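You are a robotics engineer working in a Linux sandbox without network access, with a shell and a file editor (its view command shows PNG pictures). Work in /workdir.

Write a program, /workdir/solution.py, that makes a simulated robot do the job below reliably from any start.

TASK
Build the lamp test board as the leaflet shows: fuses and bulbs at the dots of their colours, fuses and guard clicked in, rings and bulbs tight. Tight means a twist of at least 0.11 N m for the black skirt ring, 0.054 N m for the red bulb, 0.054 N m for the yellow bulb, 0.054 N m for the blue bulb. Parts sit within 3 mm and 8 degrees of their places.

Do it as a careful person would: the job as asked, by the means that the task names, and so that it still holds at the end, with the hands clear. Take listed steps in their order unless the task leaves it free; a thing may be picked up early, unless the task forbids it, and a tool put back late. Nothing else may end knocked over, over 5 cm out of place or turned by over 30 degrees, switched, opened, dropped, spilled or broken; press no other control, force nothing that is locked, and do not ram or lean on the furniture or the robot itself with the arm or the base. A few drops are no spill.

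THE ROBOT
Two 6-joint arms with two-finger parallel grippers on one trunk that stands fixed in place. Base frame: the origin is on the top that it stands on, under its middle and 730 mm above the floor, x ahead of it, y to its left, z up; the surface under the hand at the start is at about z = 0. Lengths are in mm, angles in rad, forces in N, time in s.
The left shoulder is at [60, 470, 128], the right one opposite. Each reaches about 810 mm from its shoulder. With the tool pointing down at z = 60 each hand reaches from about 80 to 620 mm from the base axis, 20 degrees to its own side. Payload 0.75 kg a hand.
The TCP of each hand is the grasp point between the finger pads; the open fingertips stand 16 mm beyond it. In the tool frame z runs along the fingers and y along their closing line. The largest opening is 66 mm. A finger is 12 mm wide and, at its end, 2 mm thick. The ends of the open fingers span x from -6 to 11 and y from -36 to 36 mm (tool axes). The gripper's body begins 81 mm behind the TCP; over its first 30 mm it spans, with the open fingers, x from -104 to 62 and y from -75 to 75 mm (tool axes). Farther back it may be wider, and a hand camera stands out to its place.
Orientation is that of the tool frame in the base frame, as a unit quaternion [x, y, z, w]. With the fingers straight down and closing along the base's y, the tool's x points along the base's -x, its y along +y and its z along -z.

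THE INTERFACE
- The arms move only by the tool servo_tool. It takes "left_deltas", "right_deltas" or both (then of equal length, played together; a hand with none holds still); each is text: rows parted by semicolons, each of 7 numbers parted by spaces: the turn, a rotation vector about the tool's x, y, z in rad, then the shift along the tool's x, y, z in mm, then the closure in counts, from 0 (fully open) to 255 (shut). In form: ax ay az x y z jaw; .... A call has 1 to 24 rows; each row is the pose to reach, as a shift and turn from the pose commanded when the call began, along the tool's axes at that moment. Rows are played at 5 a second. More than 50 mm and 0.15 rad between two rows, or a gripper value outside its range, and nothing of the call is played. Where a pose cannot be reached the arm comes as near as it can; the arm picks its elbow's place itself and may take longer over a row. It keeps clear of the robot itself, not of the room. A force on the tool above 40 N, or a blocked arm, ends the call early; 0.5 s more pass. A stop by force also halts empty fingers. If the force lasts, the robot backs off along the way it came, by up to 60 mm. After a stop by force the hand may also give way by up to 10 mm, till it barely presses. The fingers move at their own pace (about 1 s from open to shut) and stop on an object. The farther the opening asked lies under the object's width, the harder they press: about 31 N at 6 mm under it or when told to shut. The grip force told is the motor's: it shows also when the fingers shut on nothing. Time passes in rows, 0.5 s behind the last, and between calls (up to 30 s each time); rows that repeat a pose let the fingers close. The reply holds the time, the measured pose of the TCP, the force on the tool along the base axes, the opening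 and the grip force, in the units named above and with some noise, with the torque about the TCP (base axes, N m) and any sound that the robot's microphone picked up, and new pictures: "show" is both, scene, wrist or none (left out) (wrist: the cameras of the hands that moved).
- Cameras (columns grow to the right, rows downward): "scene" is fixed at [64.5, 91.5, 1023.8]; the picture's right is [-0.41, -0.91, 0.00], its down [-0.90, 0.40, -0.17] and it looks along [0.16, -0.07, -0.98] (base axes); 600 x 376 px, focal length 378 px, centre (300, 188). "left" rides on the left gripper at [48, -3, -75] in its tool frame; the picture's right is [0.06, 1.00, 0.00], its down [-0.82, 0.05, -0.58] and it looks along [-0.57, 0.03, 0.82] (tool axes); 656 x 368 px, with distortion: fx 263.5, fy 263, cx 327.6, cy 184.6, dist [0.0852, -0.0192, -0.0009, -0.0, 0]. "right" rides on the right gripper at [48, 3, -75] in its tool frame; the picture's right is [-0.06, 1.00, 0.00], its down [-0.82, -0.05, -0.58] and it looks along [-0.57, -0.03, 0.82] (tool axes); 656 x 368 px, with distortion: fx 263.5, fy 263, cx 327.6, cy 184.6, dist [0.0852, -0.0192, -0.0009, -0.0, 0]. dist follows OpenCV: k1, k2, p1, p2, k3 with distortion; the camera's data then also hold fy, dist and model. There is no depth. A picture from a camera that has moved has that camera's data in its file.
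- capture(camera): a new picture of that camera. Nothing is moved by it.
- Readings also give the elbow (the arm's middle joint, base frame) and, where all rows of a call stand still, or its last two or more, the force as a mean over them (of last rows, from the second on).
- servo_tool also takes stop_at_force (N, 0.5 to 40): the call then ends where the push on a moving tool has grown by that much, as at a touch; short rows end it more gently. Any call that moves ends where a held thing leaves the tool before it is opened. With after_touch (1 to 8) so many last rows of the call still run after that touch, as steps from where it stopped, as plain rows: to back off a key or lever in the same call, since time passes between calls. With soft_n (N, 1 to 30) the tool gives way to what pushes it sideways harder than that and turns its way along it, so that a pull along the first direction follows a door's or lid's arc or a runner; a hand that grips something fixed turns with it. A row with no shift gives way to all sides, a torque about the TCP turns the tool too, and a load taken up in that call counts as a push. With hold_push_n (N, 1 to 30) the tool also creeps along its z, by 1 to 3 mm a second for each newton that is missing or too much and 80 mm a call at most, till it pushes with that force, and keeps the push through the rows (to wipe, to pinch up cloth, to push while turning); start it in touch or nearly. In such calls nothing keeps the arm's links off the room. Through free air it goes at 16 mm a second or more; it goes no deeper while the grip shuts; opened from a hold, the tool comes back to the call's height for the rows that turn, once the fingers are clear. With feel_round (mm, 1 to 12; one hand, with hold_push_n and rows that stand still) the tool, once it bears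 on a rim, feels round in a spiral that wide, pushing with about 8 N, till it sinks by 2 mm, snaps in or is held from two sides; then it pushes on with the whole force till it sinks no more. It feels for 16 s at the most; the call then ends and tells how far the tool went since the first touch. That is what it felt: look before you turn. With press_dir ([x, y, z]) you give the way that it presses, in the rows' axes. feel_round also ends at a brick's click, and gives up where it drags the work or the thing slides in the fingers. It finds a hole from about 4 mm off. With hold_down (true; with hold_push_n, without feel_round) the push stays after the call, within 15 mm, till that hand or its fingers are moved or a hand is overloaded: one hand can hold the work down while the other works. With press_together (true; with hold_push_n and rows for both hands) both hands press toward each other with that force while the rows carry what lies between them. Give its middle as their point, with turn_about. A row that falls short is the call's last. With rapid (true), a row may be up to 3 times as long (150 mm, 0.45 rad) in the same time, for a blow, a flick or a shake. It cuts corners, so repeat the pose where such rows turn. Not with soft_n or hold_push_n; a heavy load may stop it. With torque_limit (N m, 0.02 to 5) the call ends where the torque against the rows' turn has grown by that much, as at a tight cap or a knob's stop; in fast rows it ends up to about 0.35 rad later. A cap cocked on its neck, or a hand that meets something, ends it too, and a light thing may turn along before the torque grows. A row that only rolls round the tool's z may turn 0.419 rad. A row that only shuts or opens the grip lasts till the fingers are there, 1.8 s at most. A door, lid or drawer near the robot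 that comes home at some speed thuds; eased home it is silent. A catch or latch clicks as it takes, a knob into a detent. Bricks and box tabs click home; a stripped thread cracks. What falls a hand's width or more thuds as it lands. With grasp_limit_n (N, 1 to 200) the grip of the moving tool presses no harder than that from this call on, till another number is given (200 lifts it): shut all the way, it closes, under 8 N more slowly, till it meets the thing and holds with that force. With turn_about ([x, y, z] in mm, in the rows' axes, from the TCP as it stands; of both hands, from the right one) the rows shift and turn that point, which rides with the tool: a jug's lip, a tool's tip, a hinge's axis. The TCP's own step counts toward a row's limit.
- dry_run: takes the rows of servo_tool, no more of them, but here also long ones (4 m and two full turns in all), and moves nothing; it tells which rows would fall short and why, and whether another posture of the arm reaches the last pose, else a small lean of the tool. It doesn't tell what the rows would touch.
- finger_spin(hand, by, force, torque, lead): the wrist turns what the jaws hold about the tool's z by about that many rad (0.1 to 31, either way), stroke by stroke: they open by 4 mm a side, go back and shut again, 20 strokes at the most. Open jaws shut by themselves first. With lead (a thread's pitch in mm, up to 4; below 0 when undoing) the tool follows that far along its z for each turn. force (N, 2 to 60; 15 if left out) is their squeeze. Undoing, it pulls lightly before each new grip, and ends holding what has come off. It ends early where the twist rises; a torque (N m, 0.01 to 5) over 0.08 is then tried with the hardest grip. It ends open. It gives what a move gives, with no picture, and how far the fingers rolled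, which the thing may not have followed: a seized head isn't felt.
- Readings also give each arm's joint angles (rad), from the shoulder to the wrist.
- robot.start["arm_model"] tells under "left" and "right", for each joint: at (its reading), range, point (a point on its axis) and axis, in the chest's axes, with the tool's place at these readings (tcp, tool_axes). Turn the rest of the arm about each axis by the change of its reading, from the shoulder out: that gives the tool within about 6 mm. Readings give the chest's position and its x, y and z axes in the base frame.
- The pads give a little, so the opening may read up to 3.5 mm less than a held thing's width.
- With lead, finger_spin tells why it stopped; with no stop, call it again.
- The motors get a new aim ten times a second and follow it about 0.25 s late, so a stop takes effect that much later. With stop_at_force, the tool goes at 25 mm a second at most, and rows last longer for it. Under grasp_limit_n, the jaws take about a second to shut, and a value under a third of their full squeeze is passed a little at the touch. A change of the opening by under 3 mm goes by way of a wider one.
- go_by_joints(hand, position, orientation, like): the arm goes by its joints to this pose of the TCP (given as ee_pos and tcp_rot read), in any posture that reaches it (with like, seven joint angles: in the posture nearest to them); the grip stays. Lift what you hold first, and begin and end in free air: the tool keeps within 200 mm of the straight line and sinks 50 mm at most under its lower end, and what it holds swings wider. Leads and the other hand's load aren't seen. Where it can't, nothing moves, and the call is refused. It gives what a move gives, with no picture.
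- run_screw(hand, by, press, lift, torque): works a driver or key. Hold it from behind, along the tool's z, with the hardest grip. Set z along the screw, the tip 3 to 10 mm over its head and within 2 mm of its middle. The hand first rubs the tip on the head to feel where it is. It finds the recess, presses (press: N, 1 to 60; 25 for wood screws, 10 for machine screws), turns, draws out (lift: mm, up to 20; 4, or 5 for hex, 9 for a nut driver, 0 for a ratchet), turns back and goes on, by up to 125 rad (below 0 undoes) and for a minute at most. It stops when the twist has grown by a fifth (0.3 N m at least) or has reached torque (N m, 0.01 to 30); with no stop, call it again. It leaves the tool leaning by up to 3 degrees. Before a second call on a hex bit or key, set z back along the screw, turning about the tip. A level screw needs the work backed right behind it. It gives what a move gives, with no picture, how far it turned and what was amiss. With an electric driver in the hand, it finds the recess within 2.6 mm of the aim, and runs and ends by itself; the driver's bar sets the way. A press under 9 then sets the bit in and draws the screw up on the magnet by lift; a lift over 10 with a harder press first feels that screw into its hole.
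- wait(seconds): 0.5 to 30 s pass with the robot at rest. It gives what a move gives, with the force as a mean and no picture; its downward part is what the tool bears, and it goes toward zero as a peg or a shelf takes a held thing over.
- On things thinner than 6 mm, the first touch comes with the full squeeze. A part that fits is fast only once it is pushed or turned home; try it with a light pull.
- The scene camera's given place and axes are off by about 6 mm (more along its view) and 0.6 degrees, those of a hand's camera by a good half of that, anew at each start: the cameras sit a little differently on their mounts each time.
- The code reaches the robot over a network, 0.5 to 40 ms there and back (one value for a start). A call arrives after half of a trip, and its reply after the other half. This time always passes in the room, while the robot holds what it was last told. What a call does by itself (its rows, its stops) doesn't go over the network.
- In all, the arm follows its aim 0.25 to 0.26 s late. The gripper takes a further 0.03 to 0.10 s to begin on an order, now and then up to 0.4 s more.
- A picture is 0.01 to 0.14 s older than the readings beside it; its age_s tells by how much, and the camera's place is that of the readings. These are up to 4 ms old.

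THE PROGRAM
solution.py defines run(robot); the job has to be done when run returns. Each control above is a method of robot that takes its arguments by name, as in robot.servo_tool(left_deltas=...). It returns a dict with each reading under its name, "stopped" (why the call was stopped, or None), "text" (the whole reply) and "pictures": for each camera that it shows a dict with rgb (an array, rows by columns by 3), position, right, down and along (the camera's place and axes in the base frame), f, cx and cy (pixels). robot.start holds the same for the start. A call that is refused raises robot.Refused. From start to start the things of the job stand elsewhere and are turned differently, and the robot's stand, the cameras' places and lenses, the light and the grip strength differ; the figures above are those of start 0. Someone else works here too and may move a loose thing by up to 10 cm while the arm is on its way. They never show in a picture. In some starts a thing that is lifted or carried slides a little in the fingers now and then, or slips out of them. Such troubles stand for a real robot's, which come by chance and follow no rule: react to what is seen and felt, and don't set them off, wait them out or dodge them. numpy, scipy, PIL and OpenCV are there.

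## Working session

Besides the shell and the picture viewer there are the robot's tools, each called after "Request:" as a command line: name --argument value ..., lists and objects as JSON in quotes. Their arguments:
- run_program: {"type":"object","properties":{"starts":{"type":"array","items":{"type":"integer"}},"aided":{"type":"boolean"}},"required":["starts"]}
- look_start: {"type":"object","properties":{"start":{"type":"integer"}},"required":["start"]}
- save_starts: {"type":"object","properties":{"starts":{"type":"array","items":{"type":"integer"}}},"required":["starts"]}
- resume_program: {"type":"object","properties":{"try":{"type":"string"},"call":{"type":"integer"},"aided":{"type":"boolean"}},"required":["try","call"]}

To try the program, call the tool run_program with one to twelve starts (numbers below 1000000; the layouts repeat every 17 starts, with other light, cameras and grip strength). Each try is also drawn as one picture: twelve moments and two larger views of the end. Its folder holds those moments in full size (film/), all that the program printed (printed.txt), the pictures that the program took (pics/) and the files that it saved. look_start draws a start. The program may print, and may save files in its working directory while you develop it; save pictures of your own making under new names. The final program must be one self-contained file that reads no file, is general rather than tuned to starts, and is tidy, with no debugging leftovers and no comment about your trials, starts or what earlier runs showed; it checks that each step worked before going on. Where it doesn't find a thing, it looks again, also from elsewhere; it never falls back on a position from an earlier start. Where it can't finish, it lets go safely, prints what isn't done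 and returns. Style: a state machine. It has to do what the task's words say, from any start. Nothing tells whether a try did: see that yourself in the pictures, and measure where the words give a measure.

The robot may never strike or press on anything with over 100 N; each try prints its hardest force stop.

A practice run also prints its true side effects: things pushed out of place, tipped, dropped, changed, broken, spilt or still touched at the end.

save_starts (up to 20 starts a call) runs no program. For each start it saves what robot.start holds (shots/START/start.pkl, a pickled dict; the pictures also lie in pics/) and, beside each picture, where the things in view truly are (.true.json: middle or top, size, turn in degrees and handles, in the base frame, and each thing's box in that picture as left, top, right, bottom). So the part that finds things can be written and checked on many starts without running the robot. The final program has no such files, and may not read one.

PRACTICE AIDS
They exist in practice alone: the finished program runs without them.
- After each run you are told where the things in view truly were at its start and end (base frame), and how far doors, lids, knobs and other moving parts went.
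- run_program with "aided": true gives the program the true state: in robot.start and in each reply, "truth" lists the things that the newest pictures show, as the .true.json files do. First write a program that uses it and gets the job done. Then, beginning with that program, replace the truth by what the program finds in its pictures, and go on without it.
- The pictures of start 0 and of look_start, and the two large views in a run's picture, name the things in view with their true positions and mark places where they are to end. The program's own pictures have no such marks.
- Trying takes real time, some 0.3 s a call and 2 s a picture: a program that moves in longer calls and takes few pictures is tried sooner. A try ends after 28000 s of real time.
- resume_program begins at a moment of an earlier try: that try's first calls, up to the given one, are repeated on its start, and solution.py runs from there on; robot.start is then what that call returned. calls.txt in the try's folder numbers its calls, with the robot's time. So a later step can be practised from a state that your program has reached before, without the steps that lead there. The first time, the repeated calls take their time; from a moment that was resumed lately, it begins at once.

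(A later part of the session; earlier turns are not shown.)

```bash
cd /workdir && cat src/h_station.py src/i_plan.py dev/hooks.py dev/common.py dev/t4.py
```

```text
from g_parts import *

# ---------------------------------------------------------------- moving about and looking

PARK = (300, 470, 260)
# For the left hand: x, y, z, yaw and pitch in degrees. The right hand mirrors them.
SURVEY = ((380, 380, 230, 0, -20), (380, 150, 230, 0, -20), (230, 130, 230, 0, -20), (100, 200, 230, -70, -15),
          (200, 330, 230, -20, -20))
SAFE_HEIGHT = 125.0  # of the tool, above every part of the kit


class Part:
    """One part of the kit. Its pose is None while its place is not known."""

    def __init__(self, kind):
        self.kind, self.pose, self.seat = kind, None, None

    @property
    def middle(self):
        return apply(self.pose, self.kind.middle)


class Station:
    """The two arms and what is known of the table."""

    def __init__(self, robot, parts):
        self.robot, self.parts = robot, parts
        self.arms = [Arm(robot, name) for name in ("left", "right")]
        self.room = Room()
        self.board = None
        self.views, self.sightings, self.finger_fits = [], [], {}

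    def bodies(self, without=None):
        """The corners of the base and of each part whose place is known."""
        if self.board is None:
            return []
        return [apply(self.board, box(*BOARD_HALF, 0, BOARD_TOP))] + self.part_bodies(without)

    def part_bodies(self, without=None):
        return [apply(part.pose, part.kind.corners) for part in self.parts if part.pose is not None and part is not without]

    def move_board(self, board):
        for part in self.parts:
            if part.seat is not None:
                part.pose = board @ inverse(self.board) @ part.pose
        self.board = board

    def clearance(self, arm, q, solids, points=None):
        points = apply(arm.chain.tool(q + arm.offsets), hand_points(arm.width) if points is None else points)
        return min(solids.clearance(points), self.room.clearance(points), arm_clearance(arm, q))

    def park(self, arm):
        goal = pointing_down(np.multiply(PARK, [1, arm.side, 1]), 0.0)
        if length(goal[:3, 3] - arm.tool[:3, 3]) > 60:
            q = arm.solve(goal)
            q[5] = np.clip(arm.q[5], -1.6, 1.6)
            self.travel(arm, arm.chain.tool(q + arm.offsets), alone=False)

    def travel(self, arm, goal, load=None, without=None, alone=True):
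        """Takes the tool to a pose by the lowest way that is clear. The load's corners are in the tool's axes."""
        for other in self.arms:
            if alone and other is not arm:
                self.park(other)
        arm.fix_aim()
        solids, here = Solids(self.bodies(without)), arm.tool
        points = hand_points(max(arm.width, arm.jaw))
        points = points if load is None else np.vstack([points, load])
        ends = [arm.q, arm.solve(goal)]
        enough = min([20.0] + [self.clearance(arm, q, solids, points) - 2 for q in ends])
        middle = (here[:3, 3] + goal[:3, 3]) / 2
        best = (-np.inf, ends)
        for rise, detour in itertools.product((None, 0, 20, 45, 80, 140), (0, 0.5, 1)):
            stops = list(ends)
            if rise is not None:
                height = max(here[2, 3], goal[2, 3]) + rise
                stops[1:1] = [arm.solve(shift(0, 0, height - T[2, 3]) @ T) for T in (here, goal)]
            if detour:
                half = len(stops) // 2
                q = arm.between(stops[half - 1], stops[half], 0.5)
                aside = ([260, 200 * arm.side, 0] - middle) * [detour, detour, 0]
                stops.insert(half, np.r_[arm.chain.solve(shift(*aside) @ arm.chain.tool(q))[:5], q[5]])
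            stops = stops[:1] + [b for a, b in zip(stops, stops[1:]) if length(b - a) > 0.004]
            way = [q for a, b in zip(stops, stops[1:]) for q in arm.straight(a, b)] or ends[1:]
            least = min(self.clearance(arm, q, solids, points) for q in way)
            if least > best[0] + 2:
                best = (least, way)
            if least >= enough:
                break
        #D if best[0] < 8: log('tight way', best[0], enough, goal[:3, 3])
        arm.follow(best[1])

    def look(self, arm):
        reply = arm.play([arm.aim], show="wrist")
        view = View(reply["pictures"][arm.name], arm.q)
        if arm.width > OPEN - 1 and self.board is None:
            fit = fit_fingers(view, arm.told_mount, OPEN)
            if arm.name not in self.finger_fits or fit.support > self.finger_fits[arm.name].support:
                self.finger_fits[arm.name] = fit
                arm.mount = arm.told_mount @ step_pose(fit.values)
        view.camera = arm.camera_at(view.q)
        hide_fingers(view, arm.mount, arm.width)
        #D event('view', arm=arm.name, q=arm.q, truth=SPY.truth, width=arm.width, camera=view.camera, mount=arm.mount, tool=arm.tool, board=self.board)
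        return view

    def viewpoint(self, arm, target, distance, roll, pitch=0.0, lowest=SAFE_HEIGHT):
        """A tool pose from which the camera sees the target beside the fingers, leaning outward if it must."""
        outward = heading(target - arm.chain.shoulder)
        solids = Solids(self.bodies())
        for lean in np.radians([0, 8, -8, 16, -16, 24, 32, -24, 40]):
            T = pose(turn(-level(outward + np.pi / 2) * lean)) @ pointing_down(0 * Z, outward + roll, pitch)
            T[:3, 3] = target - T[:3, :3] @ (arm.mount[:3, 3] + distance * unit([-0.25, 0, 1]))
            T[2, 3] = max(T[2, 3], lowest + 70 * abs(np.sin(lean)))
            q = arm.solve(T, 0.04)
            if q is not None and self.clearance(arm, q, solids, hand_points(OPEN)) > 15:
                return T
        return None

    def survey_from(self, arm, goal):
        self.travel(arm, goal)
        view = self.look(arm)
        self.views.append((arm, view))
        fit = find_board(view)
        if fit is not None:
            self.sightings.append(Sighting(arm, view, fit))

    def survey(self, spots):
        for arm in self.arms:
            for x, y, z, yaw, pitch in spots:
                self.survey_from(arm, pointing_down((x, y * arm.side, z), np.radians(yaw * arm.side), np.radians(pitch)))

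    def calibrate(self):
        self.board = calibrate(self.arms, self.sightings, [self.finger_fits[arm.name] for arm in self.arms])
        for arm, view in self.views:
            view.camera = arm.camera_at(view.q)

    def chart(self):
        self.room.chart([view for _, view in self.views], lambda view: view.hidden_with(self.bodies()))

    def hidden_from_search(self, view):
        """What a search for loose parts passes over: the parts that are known, and the base's dots and clips."""
        marks = [box(*BLOCK_HALF, BOARD_TOP, 33) + FUSE_Y * Y] + [lamp_dot(i) + lathe((6, 0)) for i in range(3)]
        return view.hidden_with(self.part_bodies() + [apply(self.board, mark) for mark in marks])

    def take_stock(self, kind, views, doubted=()):
        """Gives the missing parts of a kind the places on which the pictures agree best."""
        missing = [part for part in self.parts if part.kind is kind and part.pose is None]
        if not missing:
            return
        masks = [self.hidden_from_search(view) for view in views]
        fits = sorted((fit for view, mask in zip(views, masks) for fit in kind.seek(view, mask)), key=lambda fit: -fit.score)
        places, ranked = list(doubted), []
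        for fit in fits:
            middle = apply(fit.pose, kind.middle)
            if len(ranked) == 10 or any(length((middle - other)[:2]) < 18 for other in places):
                continue
            places.append(middle)
            checks = [kind.fit(view, fit.pose, hidden=mask) for view, mask in zip(views, masks)
                      if unit(view.camera[:3, 3] - middle)[2] > 0.55 and view.shows(view.project(middle), mask)]
            scores = [check.score for check in checks if check.share > 0.6]
            ranked.append(((sum(scores) + fit.score + 0.5) / (len(scores) + 2), fit.pose))
        ranked.sort(key=lambda entry: -entry[0])
        #D log('stock', kind.name, *[f'{e:.2f}{truth_error(kind, T)}' for e, T in ranked[:len(missing) + 2]])
        for part, (evidence, T) in zip(missing, ranked):
            if evidence > 0.6:
                part.pose = T

    def study_board(self):
        """Looks at the base from many sides with each hand, which tells how the arms truly stand."""
        self.calibrate()
        for arm in self.arms[::-1]:
            middle = apply(self.board, (0, -15, BOARD_TOP))
            nearer = self.board[:3, 0] * np.sign(self.board[:3, 0] @ (arm.chain.shoulder - middle))
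            for roll, along, distance, pitch in ((0.0, -30, 190, 0.2), (1.0, 70, 230, -0.25), (2.4, 0, 190, 0.0),
                                                 (1.6, -40, 180, 0.15), (0.0, 50, 260, -0.3), (-1.2, 80, 180, 0.1),
                                                 (-2.3, 20, 240, -0.2), (-1.6, -20, 180, -0.1)):
                goal = self.viewpoint(arm, middle + along * nearer, distance, roll * arm.side, pitch)
                if goal is not None:
                    self.survey_from(arm, goal)
        self.calibrate()
from h_station import *

# ---------------------------------------------------------------- choosing hand and grip

HOVER = 22.0  # how far above its goal the tool stops to look
STOPOVER_COST = 1.5  # of setting a part down on the way to grip it anew


def raised(T, height):
    return shift(0, 0, height) @ T


class Plan:
    """Which arm takes a part, how it holds it, and the part's poses when it is taken and when it is let go."""

    def __init__(self, cost=np.inf, arm=None, grip=None, source=None, target=None):
        self.cost, self.arm, self.grip, self.source, self.target = cost, arm, grip, source, target
        self.final = True


class Planner:
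    """Finds the cheapest way to take a part to its seat."""

    def __init__(self, station, part, barred):
        self.station, self.part, self.kind, self.barred = station, part, part.kind, barred
        self.solids = Solids(station.bodies(part))
        self.points = hand_points(opening_for(part.kind))

    def cost_at(self, arm, tool, rise):
        """What it costs to work with the tool in this pose, coming from so far above."""
        q, above = arm.solve(tool, 0.06), arm.solve(raised(tool, rise), 0.03)
        if q is None or above is None or apply(tool, self.points)[:, 2].min() < -2.5:
            return np.inf
        if any(other is arm and length(pose_step(inverse(T) @ tool) * [1, 1, 1, 50, 50, 50]) < 15 for other, T in self.barred):
            return np.inf
        room = min(self.station.clearance(arm, angles, self.solids, self.points) for angles in (q, above))
        return 0.03 * q[5] ** 2 + 0.5 * (np.pi - tilt(tool)) + 0.03 * max(8 - room, 0) + 0.1 * max(2 - room, 0) ** 2

    def best_turn(self, arm, T, grip, rise):
        """The cost and pose of the cheapest of the part's like poses."""
        options = [T @ same for same in self.kind.symmetries()]
        tools = [option @ inverse(grip) for option in options]
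        costs = [self.cost_at(arm, tool, rise) if tool[2, 2] < -0.6 else np.inf for tool in tools]
        return min(costs), options[int(np.argmin(costs))]

    def direct(self, source, targets, limit=np.inf, arms=None):
        best = Plan(limit)
        for arm in arms or self.station.arms:
            if max(length((T[:3, 3] - arm.chain.shoulder)[:2]) for T in (source, targets[0])) > 740:
                continue
            for cost, grip in self.kind.grips():
                if cost >= best.cost:
                    continue
                taking, turned = self.best_turn(arm, source, grip, 50)
                for target in targets if cost + taking < best.cost else ():
                    leaving, goal = self.best_turn(arm, target, grip, self.kind.entry + HOVER)
                    if cost + taking + leaving < best.cost:
                        best = Plan(cost + taking + leaving, arm, grip, turned, goal)
        return best

    def stopovers(self, target):
        """Bare places on the table for the part, the handiest first."""
        room, size = self.station.room, np.linalg.norm(self.kind.corners[:, :2], axis=1).max()
        places = room.places[::3, ::3][room.bare[::3, ::3] > size]
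        spans = np.array([np.linalg.norm((places - arm.chain.shoulder)[:, :2], axis=1) for arm in self.station.arms])
        first, second = (spans[int(T[1, 3] < 0)] for T in (self.part.pose, target))
        keep = (first < 660) & (second < 640) & (spans.min(0) > 260) & (np.hypot(*places[:, :2].T) > 130)
        free = np.array([min(self.solids.clearance(place), room.at(room.bare, place)) - size for place in places[keep]])
        costs = (np.maximum(first[keep] - 550, 0) + np.maximum(second[keep] - 530, 0) + 5 * np.maximum(28 - free, 0)
                 + 0.1 * np.linalg.norm(places[keep] - target[:3, 3], axis=1))
        chosen = []
        for index in np.argsort(costs):
            if len(chosen) < 4 and free[index] > 6 and all(length(places[keep][index] - other) > 50 for other in chosen):
                chosen.append(places[keep][index])
        return chosen

    def plan(self, target):
        best = self.direct(self.part.pose, [target])
        resting = -self.kind.corners[:, 2].min()
        for place in self.stopovers(target) if best.cost > STOPOVER_COST + 0.3 else ():
            spots = [shift(*place[:2], resting) @ spin(angle) for angle in np.arange(0, self.kind.period or 0.1, np.pi / 3)]
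            there = self.direct(self.part.pose, spots, best.cost - STOPOVER_COST)
            if there.arm is not None:
                onward = self.direct(there.target, [target], best.cost - STOPOVER_COST - there.cost)
                if onward.arm is not None:
                    there.cost, there.final = there.cost + STOPOVER_COST + onward.cost, False
                    best = there
        return best


def opening_for(kind):
    return min(kind.width + 17, OPEN)
import pickle, time, traceback
EVENTS = []
_logf = open('log.txt', 'w')
np.set_printoptions(precision=2, suppress=True, linewidth=200)
class Spy:
    def __init__(s, robot):
        s._r = robot; s.start = robot.start; s.Refused = robot.Refused; s.n = 0; s.pics = 0; s.clock = 0; s.truth = robot.start.get('truth')
        global SPY; SPY = s
    def __getattr__(s, name):
        def call(**kw):
            s.n += 1
            try: r = getattr(s._r, name)(**kw)
            except s.Refused as e:
                log('REFUSED', name, str(e)[:300]); raise
            s.pics += len(r.get('pictures', {})); s.clock = r.get('clock', s.clock); s.last = r
            if r.get('truth'): s.truth = r['truth']
            extra = [l for l in r['text'].split('\n') if not l.startswith(('clock', 'left_', 'right_', 'chest', 'left joints', 'right joints', 'taken'))]
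            if any(extra) and name != 'dry_run': log('  >', name, ' | '.join(extra)[:500])
            return r
        return call
def log(*a):
    _logf.write(f'[{SPY.n} p{SPY.pics} {SPY.clock:.0f}s] ' + ' '.join(f'{x:.2f}' if isinstance(x, (float, np.floating)) else str(x) for x in a) + '\n'); _logf.flush()
def event(kind, **d): EVENTS.append(dict(kind=kind, n=SPY.n, pic=SPY.pics, **d))
def guarded(f, robot):
    t0 = time.time(); c0 = time.process_time(); spy = Spy(robot)
    try: f(spy)
    except Exception: log(traceback.format_exc()); print(traceback.format_exc()[-500:])
    log('real', time.time() - t0, 'cpu', time.process_time() - c0)
    pickle.dump(EVENTS, open('events.pkl', 'wb'))
def truth_of(kind,T):
    best=None
    for e in EVENTS[::-1]:
        for t in e.get('truth') or []:
            if t['name'].split()[-1]==kind.name.split()[-1] and t['name'].split()[0]==kind.name.split()[0]:
                c=apply(T,(kind.corners.max(0)+kind.corners.min(0))/2); d=c-t['centre']
                if length(d)<25: return t,d
    return None,None
def truth_error(kind,T):
    t,d=truth_of(kind,T)
    if t is None: return f'(none at {T[:3,3].round()})'
    return f"({d[0]:.0f},{d[1]:.0f},{d[2]:.0f};{wrap(np.degrees(heading(T[:3,0]))-t['yaw'],180) if kind.period else 0:.0f})"
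def truth_on_board():
    T=SPY.truth or []; b=[t for t in T if 'base' in t['name']]
    if b: truth_on_board.b=b[0]
    if not hasattr(truth_on_board,'b'): return ''
    b=truth_on_board.b; B=inverse(shift(*b['centre'][:2],0)@spin(np.radians(b['yaw']))); s=f"base {b['centre'][:2]} {b['yaw']}"
    for t in T:
        p=apply(B,t['centre'])
        if t is not b and abs(p[0])<160 and abs(p[1])<75: s+=f" | {t['name'].split()[-1]} {p[0]:.0f},{p[1]:.0f} z{t['foot_top_z'][0]:.0f}-{t['foot_top_z'][1]:.0f} y{t['yaw']-b['yaw']:.0f} t{t['tilt']}"
    return s
def lp(T): return np.r_[T[:3,3],np.degrees(turn_vector(T[:3,:3]))].round(1)
def see_board(S,view,extra=(),pivot=None):
    fit=fit_board(view,S.board,[1.5,1.5,.6,.003,.003,.008],(8,4,2.5),view.hidden_with(S.part_bodies()+list(extra)),pivot)
    log('board',fit.support,fit.count,fit.values[:3],fit.values[3:]*1000,np.sqrt(np.diag(fit.covariance))[:3]); return view.camera@fit.local
def state(a,tag,goal): log(tag,'miss',a.tool[:3,3]-goal[:3,3],'w',a.width,a.grip,'F',SPY.last[a.name+'_ft_force'],SPY.last[a.name+'_torque'],'lead',(a.aim-a.q-a.chain.sag(a.q))*1000)
def transfer(S,part,seat):
    kind=part.kind; t0=time.time(); plan=Planner(S,part,[]).plan(S.board@seat); a=plan.arm
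    log('PLAN',kind.name,plan.cost,a.name,plan.final,lp(plan.source),lp(plan.target),lp(plan.grip),time.time()-t0)
    a.jaw=opening_for(kind); tool=plan.source@inverse(plan.grip)
    rise=apply(plan.source,kind.corners)[:,2].max()-tool[2,3]+FINGER_END+HOVER
    S.travel(a,raised(tool,rise)); view=S.look(a)
    fit=kind.fit(view,plan.source,None,(20,8,4,2.5)); log('seen',fit.score,fit.share,fit.values)
    if fit.score<0.6:
        fits=kind.seek(view,view.hidden_with(S.part_bodies(part)))
        if not fits: raise Trouble('lost')
        part.pose=max(fits,key=lambda f:f.score).pose; return False
    tool=fit.pose@inverse(plan.grip); a.move(raised(tool,rise-HOVER+8)); n=SPY.n; a.lower_to(tool,0.6); state(a,f'at grasp {SPY.n-n}',tool)
    grip=inverse(a.tool)@fit.pose
    a.set_jaw(0); state(a,'closed',tool); part.pose=None
    def held(view,grip):
        f=kind.fit(view,a.tool@grip,np.array([2,1,2,.03,.06,.06]),(12,4,2.5),axes=a.tool[:3,:3]); log('held',f.score,f.support,f.count,f.values[:3],np.degrees(f.values[3:]),'sd',np.sqrt(np.diag(f.covariance))*[1,1,1,57,57,57],'handle',apply(inverse(a.tool)@f.pose,kind.handle))
        return inverse(a.tool)@f.pose if f.support>.6 else grip
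    a.move(raised(tool,30),20)
    S.travel(a,raised(plan.target@inverse(grip),kind.entry+HOVER),apply(grip,kind.corners))
    view=S.look(a); grip=held(view,grip); target=plan.target
    if plan.final: target=see_board(S,view,[apply(a.tool@grip,kind.corners)],seat[:3,3])@inverse(S.board)@target
    tool=target@inverse(grip); entry=kind.entry if plan.final else 2
    n=SPY.n; a.lower_to(raised(tool,entry+2),0.4); state(a,f'entry {SPY.n-n}',tool)
    q0,aim0=a.q,a.aim; T0=a.tool; down=0
    while down<entry+7:
        down+=3; q=a.solve(raised(T0,-down)); a.play([aim0+q-q0+a.chain.sag(q)-a.chain.sag(q0)]); state(a,f'down {down}',tool)
        if a.tool[2,3]-(T0[2,3]-down)>5: break
    if plan.final and kind.clicks:
        aim=a.aim
        for F in (4,8,12,16,20,25):
            a.play([aim+a.push_lead(-F*Z)]*2); state(a,f'press {F}',tool)
    view=S.look(a); held(view,grip); log(truth_on_board()); a.relax(); state(a,'relaxed',tool)
    if plan.final and kind.thread:
        for k in range(10):
            r=SPY.finger_spin(hand=a.name,by=6.0,torque=kind.tight*1.5,lead=kind.thread); a.take(r); a.lose_aim(); a.jaw=a.width; state(a,'spun',tool)
            SPY.capture(camera=a.name); log(truth_on_board())
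            if r['stopped'] or 'twist' in r['text']: break
    a.set_jaw(opening_for(kind)); state(a,'opened',tool); a.move(raised(a.tool,45),20)
    view=S.look(a); f=kind.fit(view,target,np.array([2,2,4,.03,.03,.1]),(14,4,2.5)); part.pose=f.pose
    log('RESULT',kind.name,f.score,lp(inverse(see_board(S,view,pivot=seat[:3,3]))@f.pose),truth_on_board())
    return plan.final
def main(robot):
    event('start',start={k:v for k,v in robot.start.items() if k!='pictures'},truth=robot.truth)
    fuses=[Fuse(c) for c in COLOURS]; bulbs=[Bulb(c) for c in COLOURS]; guard,foot,shell,ring=Guard(),Foot(),Shell(),Ring()
    S=Station(robot,[Part(k) for k in fuses+bulbs+[guard]+[foot,shell,ring]*3])
    S.survey(SURVEY); S.study_board()
    event('calibrated',offsets=[a.offsets for a in S.arms],mounts=[a.mount for a in S.arms],board=S.board)
    for k in bulbs+[ring,foot,shell]+fuses+[guard]: S.take_stock(k,[v for _,v in S.views])
    S.chart()
    first=S.board[0,3]>280
    steps=[(k,shift((i-1)*50,FUSE_Y,k.seat_height)) for i,k in enumerate(fuses)]+[(guard,shift(0,FUSE_Y,18))]
    lamp=[(k,shift(0,LAMP_Y,k.seat_height)) for k in (foot,shell,ring,bulbs[1])]
    for kind,seat in (steps+lamp if first else lamp+steps):
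        P=[p for p in S.parts if p.kind is kind and p.pose is not None]
        if not P: log('no',kind.name); continue
        part=min(P,key=lambda p:length(p.middle-[330,0,0]))
        for k in range(3):
            try:
                if transfer(S,part,seat): break
            except Trouble as e:
                log('TROUBLE',e)
                for a in S.arms:
                    if a.tool[2,3]<200: a.set_jaw(OPEN); a.move(raised(a.tool,50))
                break
def run(robot): guarded(main,robot)
```

```bash
cd /workdir && cat tmp/load.py tmp/sim.py tmp/sq.py tmp/mont.py; ls runs/009_start4 runs/009_start4/film; ls start0/pics
```

```text
import sys,pickle,glob,json; sys.path[:0]=['tmp','src']
import cv2,numpy as np
from mont import mont
np.set_printoptions(precision=2,suppress=True,linewidth=200)
def pics(run): return sorted([f for f in glob.glob(run+'/pics/*.png') if not f.split('/')[-1].startswith('000_')],key=lambda f:int(f.split('/')[-1].split('_')[0]))
def picture(f):
    d=json.load(open(f[:-4]+'.json')); d['rgb']=cv2.imread(f)[:,:,::-1].copy(); return d
def events(run): return pickle.load(open(run+'/events.pkl','rb'))
import mk
from sol import *
import sol
class Fake:
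    def __init__(s,run,E=None):
        E=E or events(run); s.start=dict(E[0]['start']); s.start['pictures']={n:picture(f'{run}/pics/000_{n}.png') for n in('left','right','scene')}
def draw(v,fits,sc=2,im=None,col=(0,255,0)):
    if im is None: im=cv2.resize(v.rgb[:,:,::-1],None,fx=sc,fy=sc,interpolation=cv2.INTER_CUBIC)
    for f in fits:
        P=apply(f.local,f.match.edges.points) if hasattr(f,'local') else f
        for u in (v.image_of(P)+0.5)*sc-0.5: cv2.circle(im,tuple(np.round(u).astype(int)),1 if sc>2 else 0,col,-1)
    return im
def outline(v,im,sc=2,mask=None):
    cs,_=cv2.findContours(cv2.resize(v.hidden if mask is None else mask,None,fx=sc,fy=sc,interpolation=0),cv2.RETR_LIST,1); cv2.drawContours(im,cs,-1,(255,255,0),1); return im
def views(run,test=lambda e:True):
    P=pics(run);E=events(run); cal=[e for e in E if e['kind']=='calibrated']; rb=Fake(run,E); arms={n:Arm(rb,n) for n in('left','right')}
    for a,o,m in zip(arms.values(),cal[0]['offsets'],cal[0]['mounts']): a.offsets,a.mount=o,m
    for e in E:
        if e['kind']=='view' and test(e):
            v=View(picture(P[e['pic']-1]),e['q']); a=arms[e['arm']]; v.camera=a.camera_at(v.q); hide_fingers(v,a.mount,e['width']); v.e=e; v.arm=a; v.run=run; v.board=cal[0]['board']; yield v
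def crop(v,p,r,size=300,im=None,sc=1,flip=True):
    c=v.project(np.array(p,float)); h=r*263/length(p-v.camera[:3,3]); k=size/(2*h)
    M=np.array([[k/sc,0,size/2-k*(c[0]+.5-.5/sc)],[0,k/sc,size/2-k*(c[1]+.5-.5/sc)]]); o=cv2.warpAffine(v.rgb[:,:,::-1] if im is None else im,M,(size,size),flags=cv2.INTER_CUBIC)
    return o[::-1,::-1].copy() if flip else o
def kinds(): return [Fuse(c) for c in COLOURS]+[Guard(),Foot(),Shell(),Ring()]+[Bulb(c) for c in COLOURS]
def same(k,t): return t['name'].split()[-1]==k.name.split()[-1] and t['name'].split()[0]==k.name.split()[0]
def tmid(t):
    c=np.array(t['centre'])
    if t['name'].endswith('bulb'): c=c+14*Z if t['tilt']<30 else c+14*level(np.radians(t['yaw']+90))
    return c
def alltruth(E,upto=10**9):
    T=[]
    for e in E:
        if e['n']>upto: break
        for t in e.get('truth') or []:
            if not any(u['name']==t['name'] and length(np.subtract(u['centre'],t['centre']))<10 for u in T): T.append(t)
    return T
# a kinematic stand-in robot to catch code errors offline
import sys,pickle; sys.path[:0]=['.','tmp']
import numpy as np,os
os.makedirs('tmp/w',exist_ok=True)
from load import picture,pics,events,Fake
run='/workdir/runs/008_start4'; P=pics(run); EV=[e for e in events(run) if e['kind']=='view']; F=Fake(run); os.chdir('tmp/w'); sys.path.insert(0,'/workdir')
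import solution as s
class R:
    Refused=KeyError
    def __init__(r):
        r.start=F.start; r.k=0; r.ch={n:s.Chain(r.start['arm_model'][n],r.start['chest position']) for n in('left','right')}
        r.q={n:np.array(r.start[n+'_joint angles'])[s.JOINTS] for n in r.ch}
    def reply(r,show=None):
        if show and r.k<26: e=EV[r.k]; r.q[e['arm']]=e['q']+r.ch[e['arm']].sag(e['q'])
        d=dict(r.start,stopped=None,text='',pictures={})
        for n,q in r.q.items():
            q=q-r.ch[n].sag(q);T=r.ch[n].tool(q); d[n+'_joint angles']=np.insert(q,2,0); d[n+'_ee_pos']=T[:3,3]; d[n+'_tcp_rot']=s.Rotation.from_matrix(T[:3,:3]).as_quat()
        if show: p=picture(P[r.k%len(P)]); r.k+=1; p['rgb']=p['rgb']*(r.k<=26); d['pictures']={'left':p,'right':p}
        return d
    def go_by_joints(r,**k): return r.reply()
    def servo_tool(r,show=None,**k):
        for n in r.q:
            if n+'_deltas' in k:
                v=np.array(k[n+'_deltas'].split(';')[-1].split(),float); r.q[n]=r.ch[n].solve(r.ch[n].tool(r.q[n])@s.step_pose(np.r_[v[3:6],v[:3]]))
        return r.reply(show)
s.run(R()); print(open('log.txt').read()[-int(sys.argv[1]):])
import sys,re
for l in sys.stdin:
    l=re.sub(r'(-?\d+\.\d)\d',r'\1',l) if '-1' in sys.argv else l
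    l=re.sub(r'^\[(\d+) p(\d+) \d+s\]',r'\1',l); l=re.sub(r'\s+',' ',l); l=l.replace('[ ','[').replace(' ]',']').replace('. ',' ').replace('.]',']'); print(l[:int(sys.argv[1])])
import cv2,numpy as np,sys
def mont(files,cols,scale=1,out='tmp/m.png',labels=None):
    ims=[cv2.imread(f) if isinstance(f,str) else f for f in files]
    ims=[cv2.resize(i,None,fx=scale,fy=scale,interpolation=cv2.INTER_CUBIC if scale>=1 else cv2.INTER_AREA) for i in ims]
    h=max(i.shape[0] for i in ims);w=max(i.shape[1] for i in ims)
    rows=(len(ims)+cols-1)//cols
    M=np.zeros((rows*h,cols*w,3),np.uint8)
    for k,i in enumerate(ims):
        i=i.copy()
        if labels: cv2.putText(i,str(labels[k]),(4,16),0,0.55,(0,255,0),2)
        M[k//cols*h:k//cols*h+i.shape[0],k%cols*w:k%cols*w+i.shape[1]]=i
    cv2.imwrite(out,M)
if __name__=='__main__':
    cols=int(sys.argv[1]);scale=float(sys.argv[2]);out=sys.argv[3]
    mont(sys.argv[4:],cols,scale,out,labels=[f.split('/')[-1][:-4] if 'shots' not in f else f.split('/')[1] for f in sys.argv[4:]])
runs/009_start4:
calls.txt
events.pkl
film
film.png
log.txt
pics
printed.txt
solution.py

runs/009_start4/film:
00_0s.png
01_25s.png
02_46s.png
03_79s.png
04_100s.png
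05_164s.png
06_193s.png
07_242s.png
08_284s.png
09_352s.png
10_411s.png
11_579s.png
000_left.json
000_left.png
000_right.json
000_right.png
000_scene.json
000_scene.png
```

```bash
cd /workdir && grep -n -A75 "PLAN black ring" runs/009_start4/log.txt | python3 tmp/sq.py 230 -1 | head -90; grep -n -i "guard" runs/009_start3/log.txt runs/009_start13/log.txt | python3 tmp/sq.py 200 -1 | head
```

```text
137:[240 p50 359s] PLAN black ring 0.4 right True [330.1 -159.7 -0.3 0 0.1 45] [331.4 65.9 26 0 0 89.4] [5.8 0 27.8 -0 -171.4 -0] 0.1 
138-[243 p51 367s] seen 0.8 1.0 [-1.1 -1.1 0.1 0 0 -0] 
139-[248 p51 372s] at grasp 4 miss [-0.1 -0.4 -1.5] w 59.8 0.1 F [-1.2, -2.1, 2.1] [-0.0, 0.0, 0.0] lead [4.3 6.1 4.1 -0.0 -5.3 9.7] 
140-[249 p51 374s] closed miss [0.0 0.0 -1.6] w 42.1 32.7 F [-1.0, -3.0, 3.7] [0.1, -0.0, 0.0] lead [2.4 5.9 3.5 4.4 -1.5 -3.6] 
141-[252 p52 380s] held 0.8 0.8 120 [1.0 -0.1 -0.2] [0.1 0.8 -0.1] sd [0.1 0.0 0.1 0.5 0.2 3.2] handle [3.2 0.0 7.2] 
142-[252 p52 380s] board 1.0 83 [0.9 0.5 0.1] [0.3 -1.7 2.1] [0.1 0.1 0.3] 
143-[261 p52 389s] entry 9 miss [0.2 -0.0 18.8] w 41.9 31.8 F [8.2, 14.8, 7.2] [-0.2, 0.0, -0.1] lead [2.9 7.1 -0.1 5.3 0.3 -4.7] 
144-[262 p52 389s] down 3 miss [0.3 -0.0 18.7] w 41.9 32.0 F [7.4, 11.9, 8.3] [-0.3, 0.0, -0.0] lead [3.3 12.6 -1.5 4.7 0.0 -3.4] 
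145-[263 p52 390s] down 6 miss [0.2 -0.3 18.9] w 41.9 32.0 F [5.9, 10.9, 11.2] [-0.2, 0.0, -0.1] lead [3.4 21.0 -7.6 4.2 2.5 -2.1] 
146-[264 p53 391s] held 0.4 0.4 123 [0.8 0.3 0.2] [1.8 2.5 -1.3] sd [0.1 0.0 0.2 0.7 0.4 3.2] handle [4 0.5 7.5] 
147-[264 p53 391s] base [305.0, 69.0] -90.0 | foot -1,24 z19-43 y0 t0 | shell 0,24 z29-68 y200 t42 | fuse -49,-42 z26-39 y180 t4 | ring -1,25 z40-79 y138 t12 | fuse 1,-42 z26-36 y0 t0 | fuse 49,-42 z26-36 y0 t1 
148-[265 p53 392s] relaxed miss [0.1 -0.4 19.0] w 41.9 31.9 F [8.3, 15.2, 5.1] [-0.1, 0.0, 0.0] lead [0.0 2.1 -3.8 0.0 2.7 0.1] 
149-[266 p53 407s] > finger_spin fingers rolled: 0.56 | strokes: 2 | stopped: the twist at the wrist rose to the torque asked for 
150-[266 p53 407s] spun miss [3.8 -5.4 20.3] w 63.7 0.1 F [-6.8, -10.4, -0.6] [-0.1, 0.0, -0.0] lead [0 -0 -0 0 0 0] 
151-[267 p54 407s] base [305.0, 69.0] -90.0 | foot 0,24 z19-43 y0 t0 | shell 2,24 z29-68 y180 t36 | fuse -49,-42 z26-39 y180 t4 | ring 3,25 z39-74 y107 t8 | fuse 1,-42 z26-36 y0 t0 | fuse 49,-42 z26-36 y0 t1 
152-[268 p54 408s] opened miss [4.0 -5.2 22.0] w 59.8 0.1 F [-9.1, -16.3, -2.2] [0.1, -0.0, 0.0] lead [0.0 -0.0 5.5 0.7 -4.3 0.6] 
153-[270 p55 410s] board 1.0 111 [0.7 0.3 -0.0] [1.1 -1.7 3.0] [0.2 0.1 0.3] 
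154-[270 p55 410s] RESULT black ring 0.5 [1 26.8 37.6 -0.8 -2.2 -179.9] base [305.0, 69.0] -90.0 | foot 0,24 z19-43 y0 t0 | shell 2,24 z29-68 y180 t36 | fuse -49,-42 z26-39 y180 t4 | ring 3,25 z39-74 y107 t8 | fuse 1,-42 z26-36 y0
155-[270 p55 410s] PLAN yellow bulb 0.0 left True [436.7 102.1 5.4 0 -0 -60] [331.4 65.9 26 0 0 -45.6] [3 0 58.5 0 180 0] 0.0 
156-[274 p56 420s] seen 0.9 1.0 [-4.8 -0.6 -0.4 0 -0 -0] 
157-[278 p56 424s] at grasp 3 miss [-0.3 0.2 -1.5] w 61.9 0.1 F [-0.4, 1.6, 2.1] [0.0, 0.1, 0.1] lead [4.8 7.6 7.6 -0.1 -4.7 -4.5] 
158-[279 p56 426s] closed miss [-0.1 0.3 -1.7] w 43.2 32.8 F [0.0, -0.2, 2.7] [0.1, -0.0, 0.0] lead [4.8 7.6 7.1 0.4 -3.6 2.0] 
159-[282 p57 431s] held 0.9 0.9 47 [-0.1 0.0 0.8] [0 -0 0] sd [0.1 0.0 0.1 1.7 3.4 3.4] handle [2.3 0.0 7.2] 
160-[282 p57 431s] board 1.0 115 [0.7 -0.0 -0.0] [-0.2 -0.9 2.7] [0.1 0.1 0.3] 
161-[291 p57 440s] entry 9 miss [0.8 -0.6 19.4] w 43.0 32.7 F [-1.5, -3.3, 4.7] [-0.2, 0.2, -0.1] lead [-18.8 7 11.7 -18.0 0.0 8.2] 
162-[292 p57 440s] down 3 miss [0.8 -0.6 19.3] w 43.0 32.2 F [-1.2, -5.9, 6.1] [-0.0, 0.4, -0.0] lead [-19.3 9.4 17.3 -17 -7.6 7.5] 
163-[293 p57 441s] down 6 miss [0.9 -0.7 19.2] w 43.0 33.0 F [-1.6, -4.8, 9.2] [0.0, 0.4, -0.0] lead [-19.9 12.0 22.6 -15.7 -14.1 6.0] 
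164-[294 p58 442s] held 0.9 0.9 47 [-0.1 0.0 -0.1] [0 -0 0] sd [0.1 0.0 0.1 1.7 3.4 3.4] handle [2.2 0.1 7.0] 
165-[294 p58 442s] base [305.0, 69.0] -90.0 | foot -1,28 z19-52 y0 t14 | shell -1,30 z27-61 y183 t15 | fuse -49,-42 z26-39 y180 t4 | ring -1,31 z31-70 y104 t14 | bulb 0,29 z41-122 y11 t11 | fuse 1,-42 z26-36 y0 t0 | fuse 49,-42 z2
166-[295 p58 443s] relaxed miss [0.5 -0.7 19.9] w 43.0 33.0 F [-5.9, 8.6, -1.3] [-0.1, -0.0, 0.0] lead [-0.5 0.0 2.5 -0.7 -5.1 0] 
167-[296 p58 509s] > finger_spin fingers rolled: 2.87 | strokes: 4 
168-[296 p58 509s] spun miss [2.8 -2.6 1.8] w 66.1 0.1 F [-3.0, 3.8, 1.1] [-0.1, -0.0, 0.0] lead [0 0 -0 0 0 0] 
169-[297 p59 509s] base [305.0, 69.0] -90.0 | foot 0,24 z19-43 y-1 t0 | shell 0,24 z27-52 y179 t0 | fuse -49,-42 z26-39 y180 t4 | ring 0,24 z33-60 y102 t0 | bulb 0,24 z35-108 y217 t0 | fuse 1,-42 z26-36 y0 t0 | fuse 49,-42 z26-36 
170-[298 p59 576s] > finger_spin fingers rolled: 0.05 | strokes: 3 | stopped: the arm has no room for the strokes 
171-[298 p59 576s] spun miss [0.3 -3.7 -11.4] w 38.7 14.9 F [-5.2, 5.8, -0.3] [-0.3, -0.0, 0.0] lead [0 -0 0 0 0 0] 
172-[299 p60 576s] base [305.0, 69.0] -90.0 | foot -1,25 z19-43 y0 t1 | shell -1,25 z26-55 y179 t5 | fuse -49,-42 z26-39 y180 t4 | ring -1,25 z33-60 y104 t1 | bulb 1,22 z34-111 y216 t5 | fuse 1,-42 z26-36 y0 t0 | fuse 49,-42 z26-3
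173-[300 p60 577s] opened miss [1.8 -1.7 -12.6] w 61.7 0.0 F [1.3, -3.2, 2.7] [0.1, 0.1, -0.0] lead [2.1 0.6 -5.7 6.8 3.8 0.3] 
174-[302 p61 579s] board 0.9 96 [0.4 0.9 0.1] [-0.3 -0.0 5.6] [0.2 0.1 0.2] 
175-[302 p61 579s] RESULT yellow bulb 0.9 [0.6 24 35 -0 -0.1 44.8] base [305.0, 69.0] -90.0 | foot -1,24 z19-43 y0 t0 | shell -1,24 z27-52 y178 t0 | fuse -49,-42 z26-39 y180 t4 | ring -1,24 z33-60 y104 t0 | bulb -1,24 z35-108 y216
176-[302 p61 579s] real 726.2 cpu 51.6 
runs/009_start3/log.txt:12:[57 p26 112s] stock clear guard 0.8(-1,2,-1;-0) 0.6(none at [358 740 0]) 
runs/009_start3/log.txt:79:[153 p38 260s] PLAN clear guard 1.0 right True [485.2 -41.2 -0.6 0.2 -0.2 -90.3] [248.1 92.4 18 -0 -0 -93.1] [0.9 0 21.8 0 171.4 0] 0.0 
runs/009_start3/log.txt:95:[179 p41 293s] base [292.0, 88.0] -93.0 | fuse -50,-43 z27-38 y0 t6 | fuse 0,-42 z26-36 y0 t0 | fuse 47,-43 z26-40 y0 t7 | guard 0,-43 z19-43 y0 t1 
runs/009_start3/log.txt:99:[183 p42 297s] RESULT clear guard 0.7 [0.8 -42.1 19.6 0.5 -0.1 -0.4] base [292.0, 88.0] -93.0 | fuse -50,-43 z27-38 y0 t6 | fuse 1,-42 z26-36 y0 t0 | fuse 47,-43 z26-41 y0 t
runs/009_start3/log.txt:113:[204 p45 328s] base [292.0, 88.0] -93.0 | foot 1,24 z19-43 y0 t0 | fuse -50,-43 z27-38 y0 t6 | fuse 1,-42 z26-36 y0 t0 | fuse 47,-43 z26-41 y0 t7 | guard -1,-42 z20-44 y0 t
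runs/009_start3/log.txt:117:[208 p46 332s] RESULT cream foot 0.8 [0.3 24.2 19.4 -0.4 0.3 -0] base [292.0, 88.0] -93.0 | foot 1,24 z19-43 y0 t0 | fuse -50,-43 z27-38 y0 t6 | fuse 1,-42 z26-36 y0 t0 | f
runs/009_start3/log.txt:128:[231 p49 360s] base [292.0, 88.0] -93.0 | shell -4,25 z42-69 y44 t2 | foot 1,24 z19-43 y0 t0 | fuse -50,-43 z27-38 y0 t6 | fuse 1,-42 z26-36 y0 t0 | fuse 47,-43 z26-41 y0 t
runs/009_start3/log.txt:132:[235 p50 364s] RESULT brass shell 0.4 [-3.7 26.1 18 0.9 1.4 0.8] base [292.0, 88.0] -93.0 | shell 3,26 z28-74 y47 t40 | foot 1,24 z19-43 y0 t0 | fuse -50,-43 z27-38 y0 t6 |
runs/009_start3/log.txt:147:[265 p54 419s] base [292.0, 88.0] -93.0 | shell -0,25 z34-63 y35 t7 | foot -1,24 z19-43 y-1 t0 | fuse -50,-43 z27-38 y0 t6 | ring 1,29 z35-80 y-34 t24 | fuse 0,-42 z26-36 y
runs/009_start3/log.txt:150:[268 p55 422s] RESULT black ring 0.3 [2.6 25.8 25.5 -0.1 3.4 -179.9] base [292.0, 88.0] -93.0 | shell -0,25 z34-63 y35 t7 | foot -1,24 z19-43 y-1 t0 | fuse -50,-43 z27-38 y
```

View /workdir/start0/pics/000_scene.png

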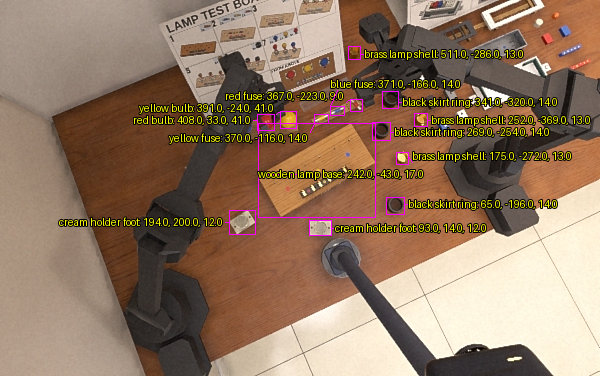

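```bash
cd /workdir && cat dev/t2.py; tail -25 runs/006_start1/solution.py; echo ----; python3 tmp/sq.py 200 < runs/006_start1/log.txt | head -40; echo; python3 tmp/sq.py 200 < runs/007_start1/log.txt | head -30; head -20 runs/009_start4/calls.txt | cut -c1-250
```

```text
def main(robot):
    a=Arm(robot,'right'); b=Arm(robot,'left'); b.move(pointing_down([330,380,240],0)); a.fix_aim()
    np.set_printoptions(precision=1)
    T=pointing_down([300,-60,110],0); a.move(T); a.play([a.q+a.chain.sag(a.q)]*10)
    for kick in (0,1,2):
      for j in (0,3,4):
        q0=a.q; out=[]; p0=a.tool[:3,3]; J=a.chain.jacobian(a.q)[:3,j]; out2=[]
        for d in [1.5]*8+[-1.5]*16+[1.5]*8:
            c=a.aim+np.eye(6)[j]*d/1000
            a.play([[],[c+[0,.006,0,0,0,0]],[c+[0,0,0,0,0,.04]]][kick]+[c]); out.append((a.q-q0)[j]*1e3); out2.append((a.tool[:3,3]-p0)@J/(J@J)*1e3)
        log(kick,j+1,' '.join('%.0f'%v for v in out)); log('  tip',' '.join('%.0f'%v for v in out2))
def run(robot): guarded(main,robot)
def main(robot):
    a=Arm(robot,'right'); b=Arm(robot,'left'); b.move(pointing_down([330,380,240],0)); a.fix_aim()
    np.set_printoptions(precision=1)
    def st(tag): log(tag,(a.aim-a.q-a.chain.sag(a.q))*1e3,a.tool[:3,3]-T[:3,3])
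    def wait(n):
        for i in range(n): a.take(robot.wait(seconds=0.5)); st(' w')
    T=pointing_down([300,-30,150],0); a.move(T); st('big'); wait(3)
    for i in range(2): a.play([a.aim]); st(' zero')
    T=shift(0,0,-30)@T; a.move(T); st('down30'); wait(2)
    for i in range(2): a.play([a.aim]); st(' zero')
    a.play([a.q+a.chain.sag(a.q)]); st('centre'); wait(2)
    for j in (3,4):
        for d in (2,2,2,2,-2,-2,-2,-2):
            a.play([a.aim+np.eye(6)[j]*d/1000]*2); st(f'j{j+1} {d}')
    wait(2)
    for k in range(6):
        T=shift([0,2,0,0,0,-1][k],[0,0,2,0,0,-1][k],[0,0,0,-2,-6,0][k])@T; q=a.solve(T); c=q+a.chain.sag(q)
        amp=FRICTION*[1,1,-1,1,1,1]
        a.play([c+amp*g*(-1)**i for i,g in enumerate(np.linspace(1.7,0.5,8)) for _ in range(2)]+[c]); st('shake'); wait(1)
    for k in range(6):
        T=shift(0,0,-4)@T; q=a.solve(T); d=q-a.solve(shift(0,0,4)@T)
        lead=np.sign(d)*FRICTION*(abs(d)>1e-3)*(k==0)
        a.play([a.aim+lead+d*s for s in (.25,.5,.75,1,1)]); st('slow')
    wait(2)
def run(robot): guarded(main,robot)
----
3 big [4.6 16 -14.9 -1.4 4.1 2.2] [-0.1 -0.5 0.8] 
4 w [4.4 15.3 -14.3 -1.4 4.2 2] [-0.1 -0.3 0.6] 
5 w [4.2 14.6 -12.7 -1.4 3.4 1.8] [-0.1 -0.1 0.7] 
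6 w [4.5 15.7 -14.6 -2.4 5.9 2.1] [-0.1 -0 0.7] 
7 zero [4.5 15.7 -14 -2.4 5.3 2.1] [-0.1 0 0.9] 
8 zero [3.7 16.1 -14.4 -0.6 6.2 1.3] [-0.1 0.1 1] 
9 down30 [-3 12 7.5 -2.1 1.1 -3.7] [-1 -0.1 -1.9] 
10 w [-3.2 10.8 8.5 -1.1 -0.5 -4.1] [-1 -0.2 -2.2] 
11 w [-3.7 11.7 6.7 -1.1 0.4 -4.6] [-1.3 -0.3 -2.3] 
12 zero [-3.7 11.6 6.2 -1.1 1 -4.6] [-1.3 -0.3 -2.5] 
13 zero [-3.6 11.9 5.4 -1.1 1.6 -4.5] [-1.3 -0.4 -2.6] 
14 centre [1 -3.1 3.9 -1 1 1.1] [-0.5 0.4 -3] 
15 w [0.8 -2.8 3.8 -1 0.8 1] [-0.6 0.4 -2.9] 
16 w [0.9 -2.5 3.2 -1 1 1.1] [-0.6 0.3 -2.9] 
17 j4 2 [0.9 -2 2.3 1 1.4 1] [-0.7 0.2 -2.9] 
18 j4 2 [0.9 -2 2.3 3 1.4 1] [-0.7 0.2 -2.9] 
19 j4 2 [0.2 -1.2 1.3 0.5 1.5 0.8] [-1.9 0.6 -2.8] 
20 j4 2 [0.1 -1.5 1.9 2.5 1.2 0.7] [-1.9 0.7 -2.8] 
21 j4 -2 [0.2 -0.3 -0.2 0.5 2.1 0.9] [-2 0.4 -2.8] 
22 j4 -2 [0.1 -0.6 0.6 -1.5 1.5 0.8] [-2 0.5 -2.7] 
23 j4 -2 [-0.3 -1 1.7 -2.5 -0.9 0.3] [-2.1 0.3 -2.6] 
24 j4 -2 [-0.1 -1.2 2.1 -4.5 -1 0.4] [-2 0.3 -2.6] 
25 j5 2 [0.2 -1.1 1.5 -2.6 -2.1 0.5] [-1.9 -0.6 -2.7] 
26 j5 2 [0.2 -1.1 1.5 -2.6 -0.1 0.5] [-1.9 -0.6 -2.7] 
27 j5 2 [0.2 -1.1 1.5 -2.6 1.9 0.5] [-1.9 -0.6 -2.7] 
28 j5 2 [-0.1 -0.4 0.3 -1.8 7.1 0.1] [-1.7 -0.3 -2.7] 
29 j5 -2 [-0 -0.1 -0.3 -1.8 5.4 0.2] [-1.7 -0.4 -2.7] 
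30 j5 -2 [-0.6 -1.3 1.5 -0.8 1.1 -0.5] [-1.8 -0.4 -2.8] 
31 j5 -2 [-0.5 -0.9 0.9 -0.8 -0.7 -0.4] [-1.8 -0.5 -2.8] 
32 j5 -2 [0.1 -2.8 4.8 -2.7 -1.1 0.5] [-1.3 0.6 -2.6] 
33 w [0.2 -2.5 4.2 -2.7 -0.9 0.6] [-1.3 0.5 -2.6] 
34 w [0.3 -2.1 3.6 -2.7 -0.7 0.7] [-1.3 0.4 -2.6] 
35 shake [-0.6 0.2 -0.6 0.8 3.2 -2.7] [0.1 0.5 -0.1] 
36 w [-0.6 0.2 -0.4 0.8 2.9 -2.7] [0.1 0.5 0] 
37 shake [-1.2 -5.5 2.3 -1 5 -5.1] [-0 1.7 -2.1] 
38 w [-1.2 -5.5 2.3 -1 5 -5.1] [-0 1.7 -2.1] 
39 shake [0 -2.7 1.9 0 0.8 -4] [0.3 0.5 -0.8] 
40 w [0 -2.7 1.9 0 0.8 -4] [0.3 0.5 -0.8] 
41 shake [-0.6 -1 -0.9 -1.8 1 -0.4] [-0.6 0.3 -0.8] 
42 w [-0.6 -1 -0.7 -1.8 0.7 -2.4] [-0.6 0.3 -0.7] 

36 0 1 0 0 0 0 4 7 7 7 7 7 7 7 7 7 6 6 6 4 2 -0 -1 -2 -5 -8 -8 -8 -8 -8 -8 -8 -7 -7 
36 tip 0 0 0 0 3 5 6 8 8 8 7 7 7 7 7 5 5 3 2 -1 -1 -2 -5 -8 -8 -8 -8 -8 -8 -8 -7 -6 
68 0 4 -0 -0 -0 -0 1 7 7 7 7 6 6 6 6 6 -2 -3 -4 -4 -4 -6 -6 -6 -6 -6 -6 -6 -6 -6 -6 -6 -6 0 
68 tip 0 1 6 6 13 19 19 19 20 20 20 20 20 20 10 10 10 10 10 8 7 8 8 8 7 8 8 8 8 8 8 13 
100 0 5 -1 -1 -1 -0 -1 6 6 6 6 6 8 8 8 7 7 7 -1 -1 -1 -4 -4 -4 -6 -7 -6 -7 -7 -8 -9 -3 -3 -3 
100 tip 0 0 1 1 5 13 13 14 14 14 16 15 15 13 13 13 4 4 3 0 -0 -0 -3 -3 -3 -4 -4 -4 -6 1 1 1 
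132 1 1 0 0 1 3 5 6 6 6 6 6 6 7 7 7 6 6 5 2 2 2 -1 -2 -5 -6 -7 -6 -6 -6 -6 -6 -3 -3 
132 tip -1 -1 0 3 5 5 6 6 6 6 7 6 6 6 6 6 5 2 2 1 -2 -3 -5 -6 -7 -7 -7 -7 -6 -5 -4 -4 
164 1 4 2 3 4 5 5 10 10 10 10 10 8 8 8 8 7 5 5 -5 -6 -5 -5 -5 -8 -11 -11 -11 -9 -9 -9 -2 -0 1 
164 tip 2 4 5 8 11 17 18 18 18 18 15 15 15 15 15 13 13 3 3 3 3 3 -0 -3 -3 -1 -0 -0 -0 7 8 10 
196 1 5 -3 -3 -4 5 6 4 4 5 5 7 4 2 -2 2 2 2 -2 -5 -6 -4 -7 -9 -5 -12 -14 -10 -7 -4 -7 -7 -9 -3 
196 tip -3 -2 -1 8 9 7 7 11 11 13 10 8 4 7 7 6 2 -1 -1 -0 -3 -6 -4 -12 -14 -11 -6 -4 -7 -7 -7 -0 
228 2 1 -0 0 2 2 5 6 6 6 6 6 6 6 7 7 6 4 4 1 1 -2 -3 -5 -7 -7 -8 -8 -7 -7 -8 -7 -7 -4 
228 tip -2 -1 -0 0 4 4 5 4 5 6 5 4 6 5 5 3 3 2 -1 -3 -4 -6 -8 -9 -9 -9 -9 -9 -9 -8 -8 -5 
260 2 4 -0 3 -1 5 8 6 8 6 7 5 5 3 -1 4 1 -0 -4 -4 -7 -9 -10 -12 -13 -14 -11 -13 -7 -9 -4 -2 -2 2 
260 tip 6 8 6 10 14 13 15 15 15 13 12 10 8 11 9 7 6 5 1 -1 -1 -4 -4 -5 -1 -4 1 0 5 7 7 10 
292 2 5 1 3 2 3 6 5 8 12 8 12 10 6 1 -3 4 -3 1 -7 -10 -10 -5 -8 -7 -6 -11 -14 -6 -7 -5 -7 -5 1 
292 tip 1 3 2 3 7 5 10 13 11 16 14 9 4 -0 7 -0 4 -5 -9 -9 -5 -9 -8 -8 -14 -15 -7 -10 -7 -9 -6 -1 
292 real 218.04 cpu 0.81 
1 0.8 s go_by_joints
2 4.3 s servo_tool
3 5.1 s go_by_joints
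4 7.4 s servo_tool
5 8.2 s servo_tool
6 10.8 s servo_tool
7 11.5 s servo_tool
8 13.6 s servo_tool
9 14.3 s servo_tool
10 17.6 s servo_tool
11 18.3 s servo_tool
12 21.6 s servo_tool
13 22.3 s servo_tool
14 24.8 s servo_tool
15 27.5 s servo_tool
16 28.2 s servo_tool
17 30.9 s servo_tool
18 31.6 s servo_tool
19 33.7 s servo_tool
20 34.4 s servo_tool
```

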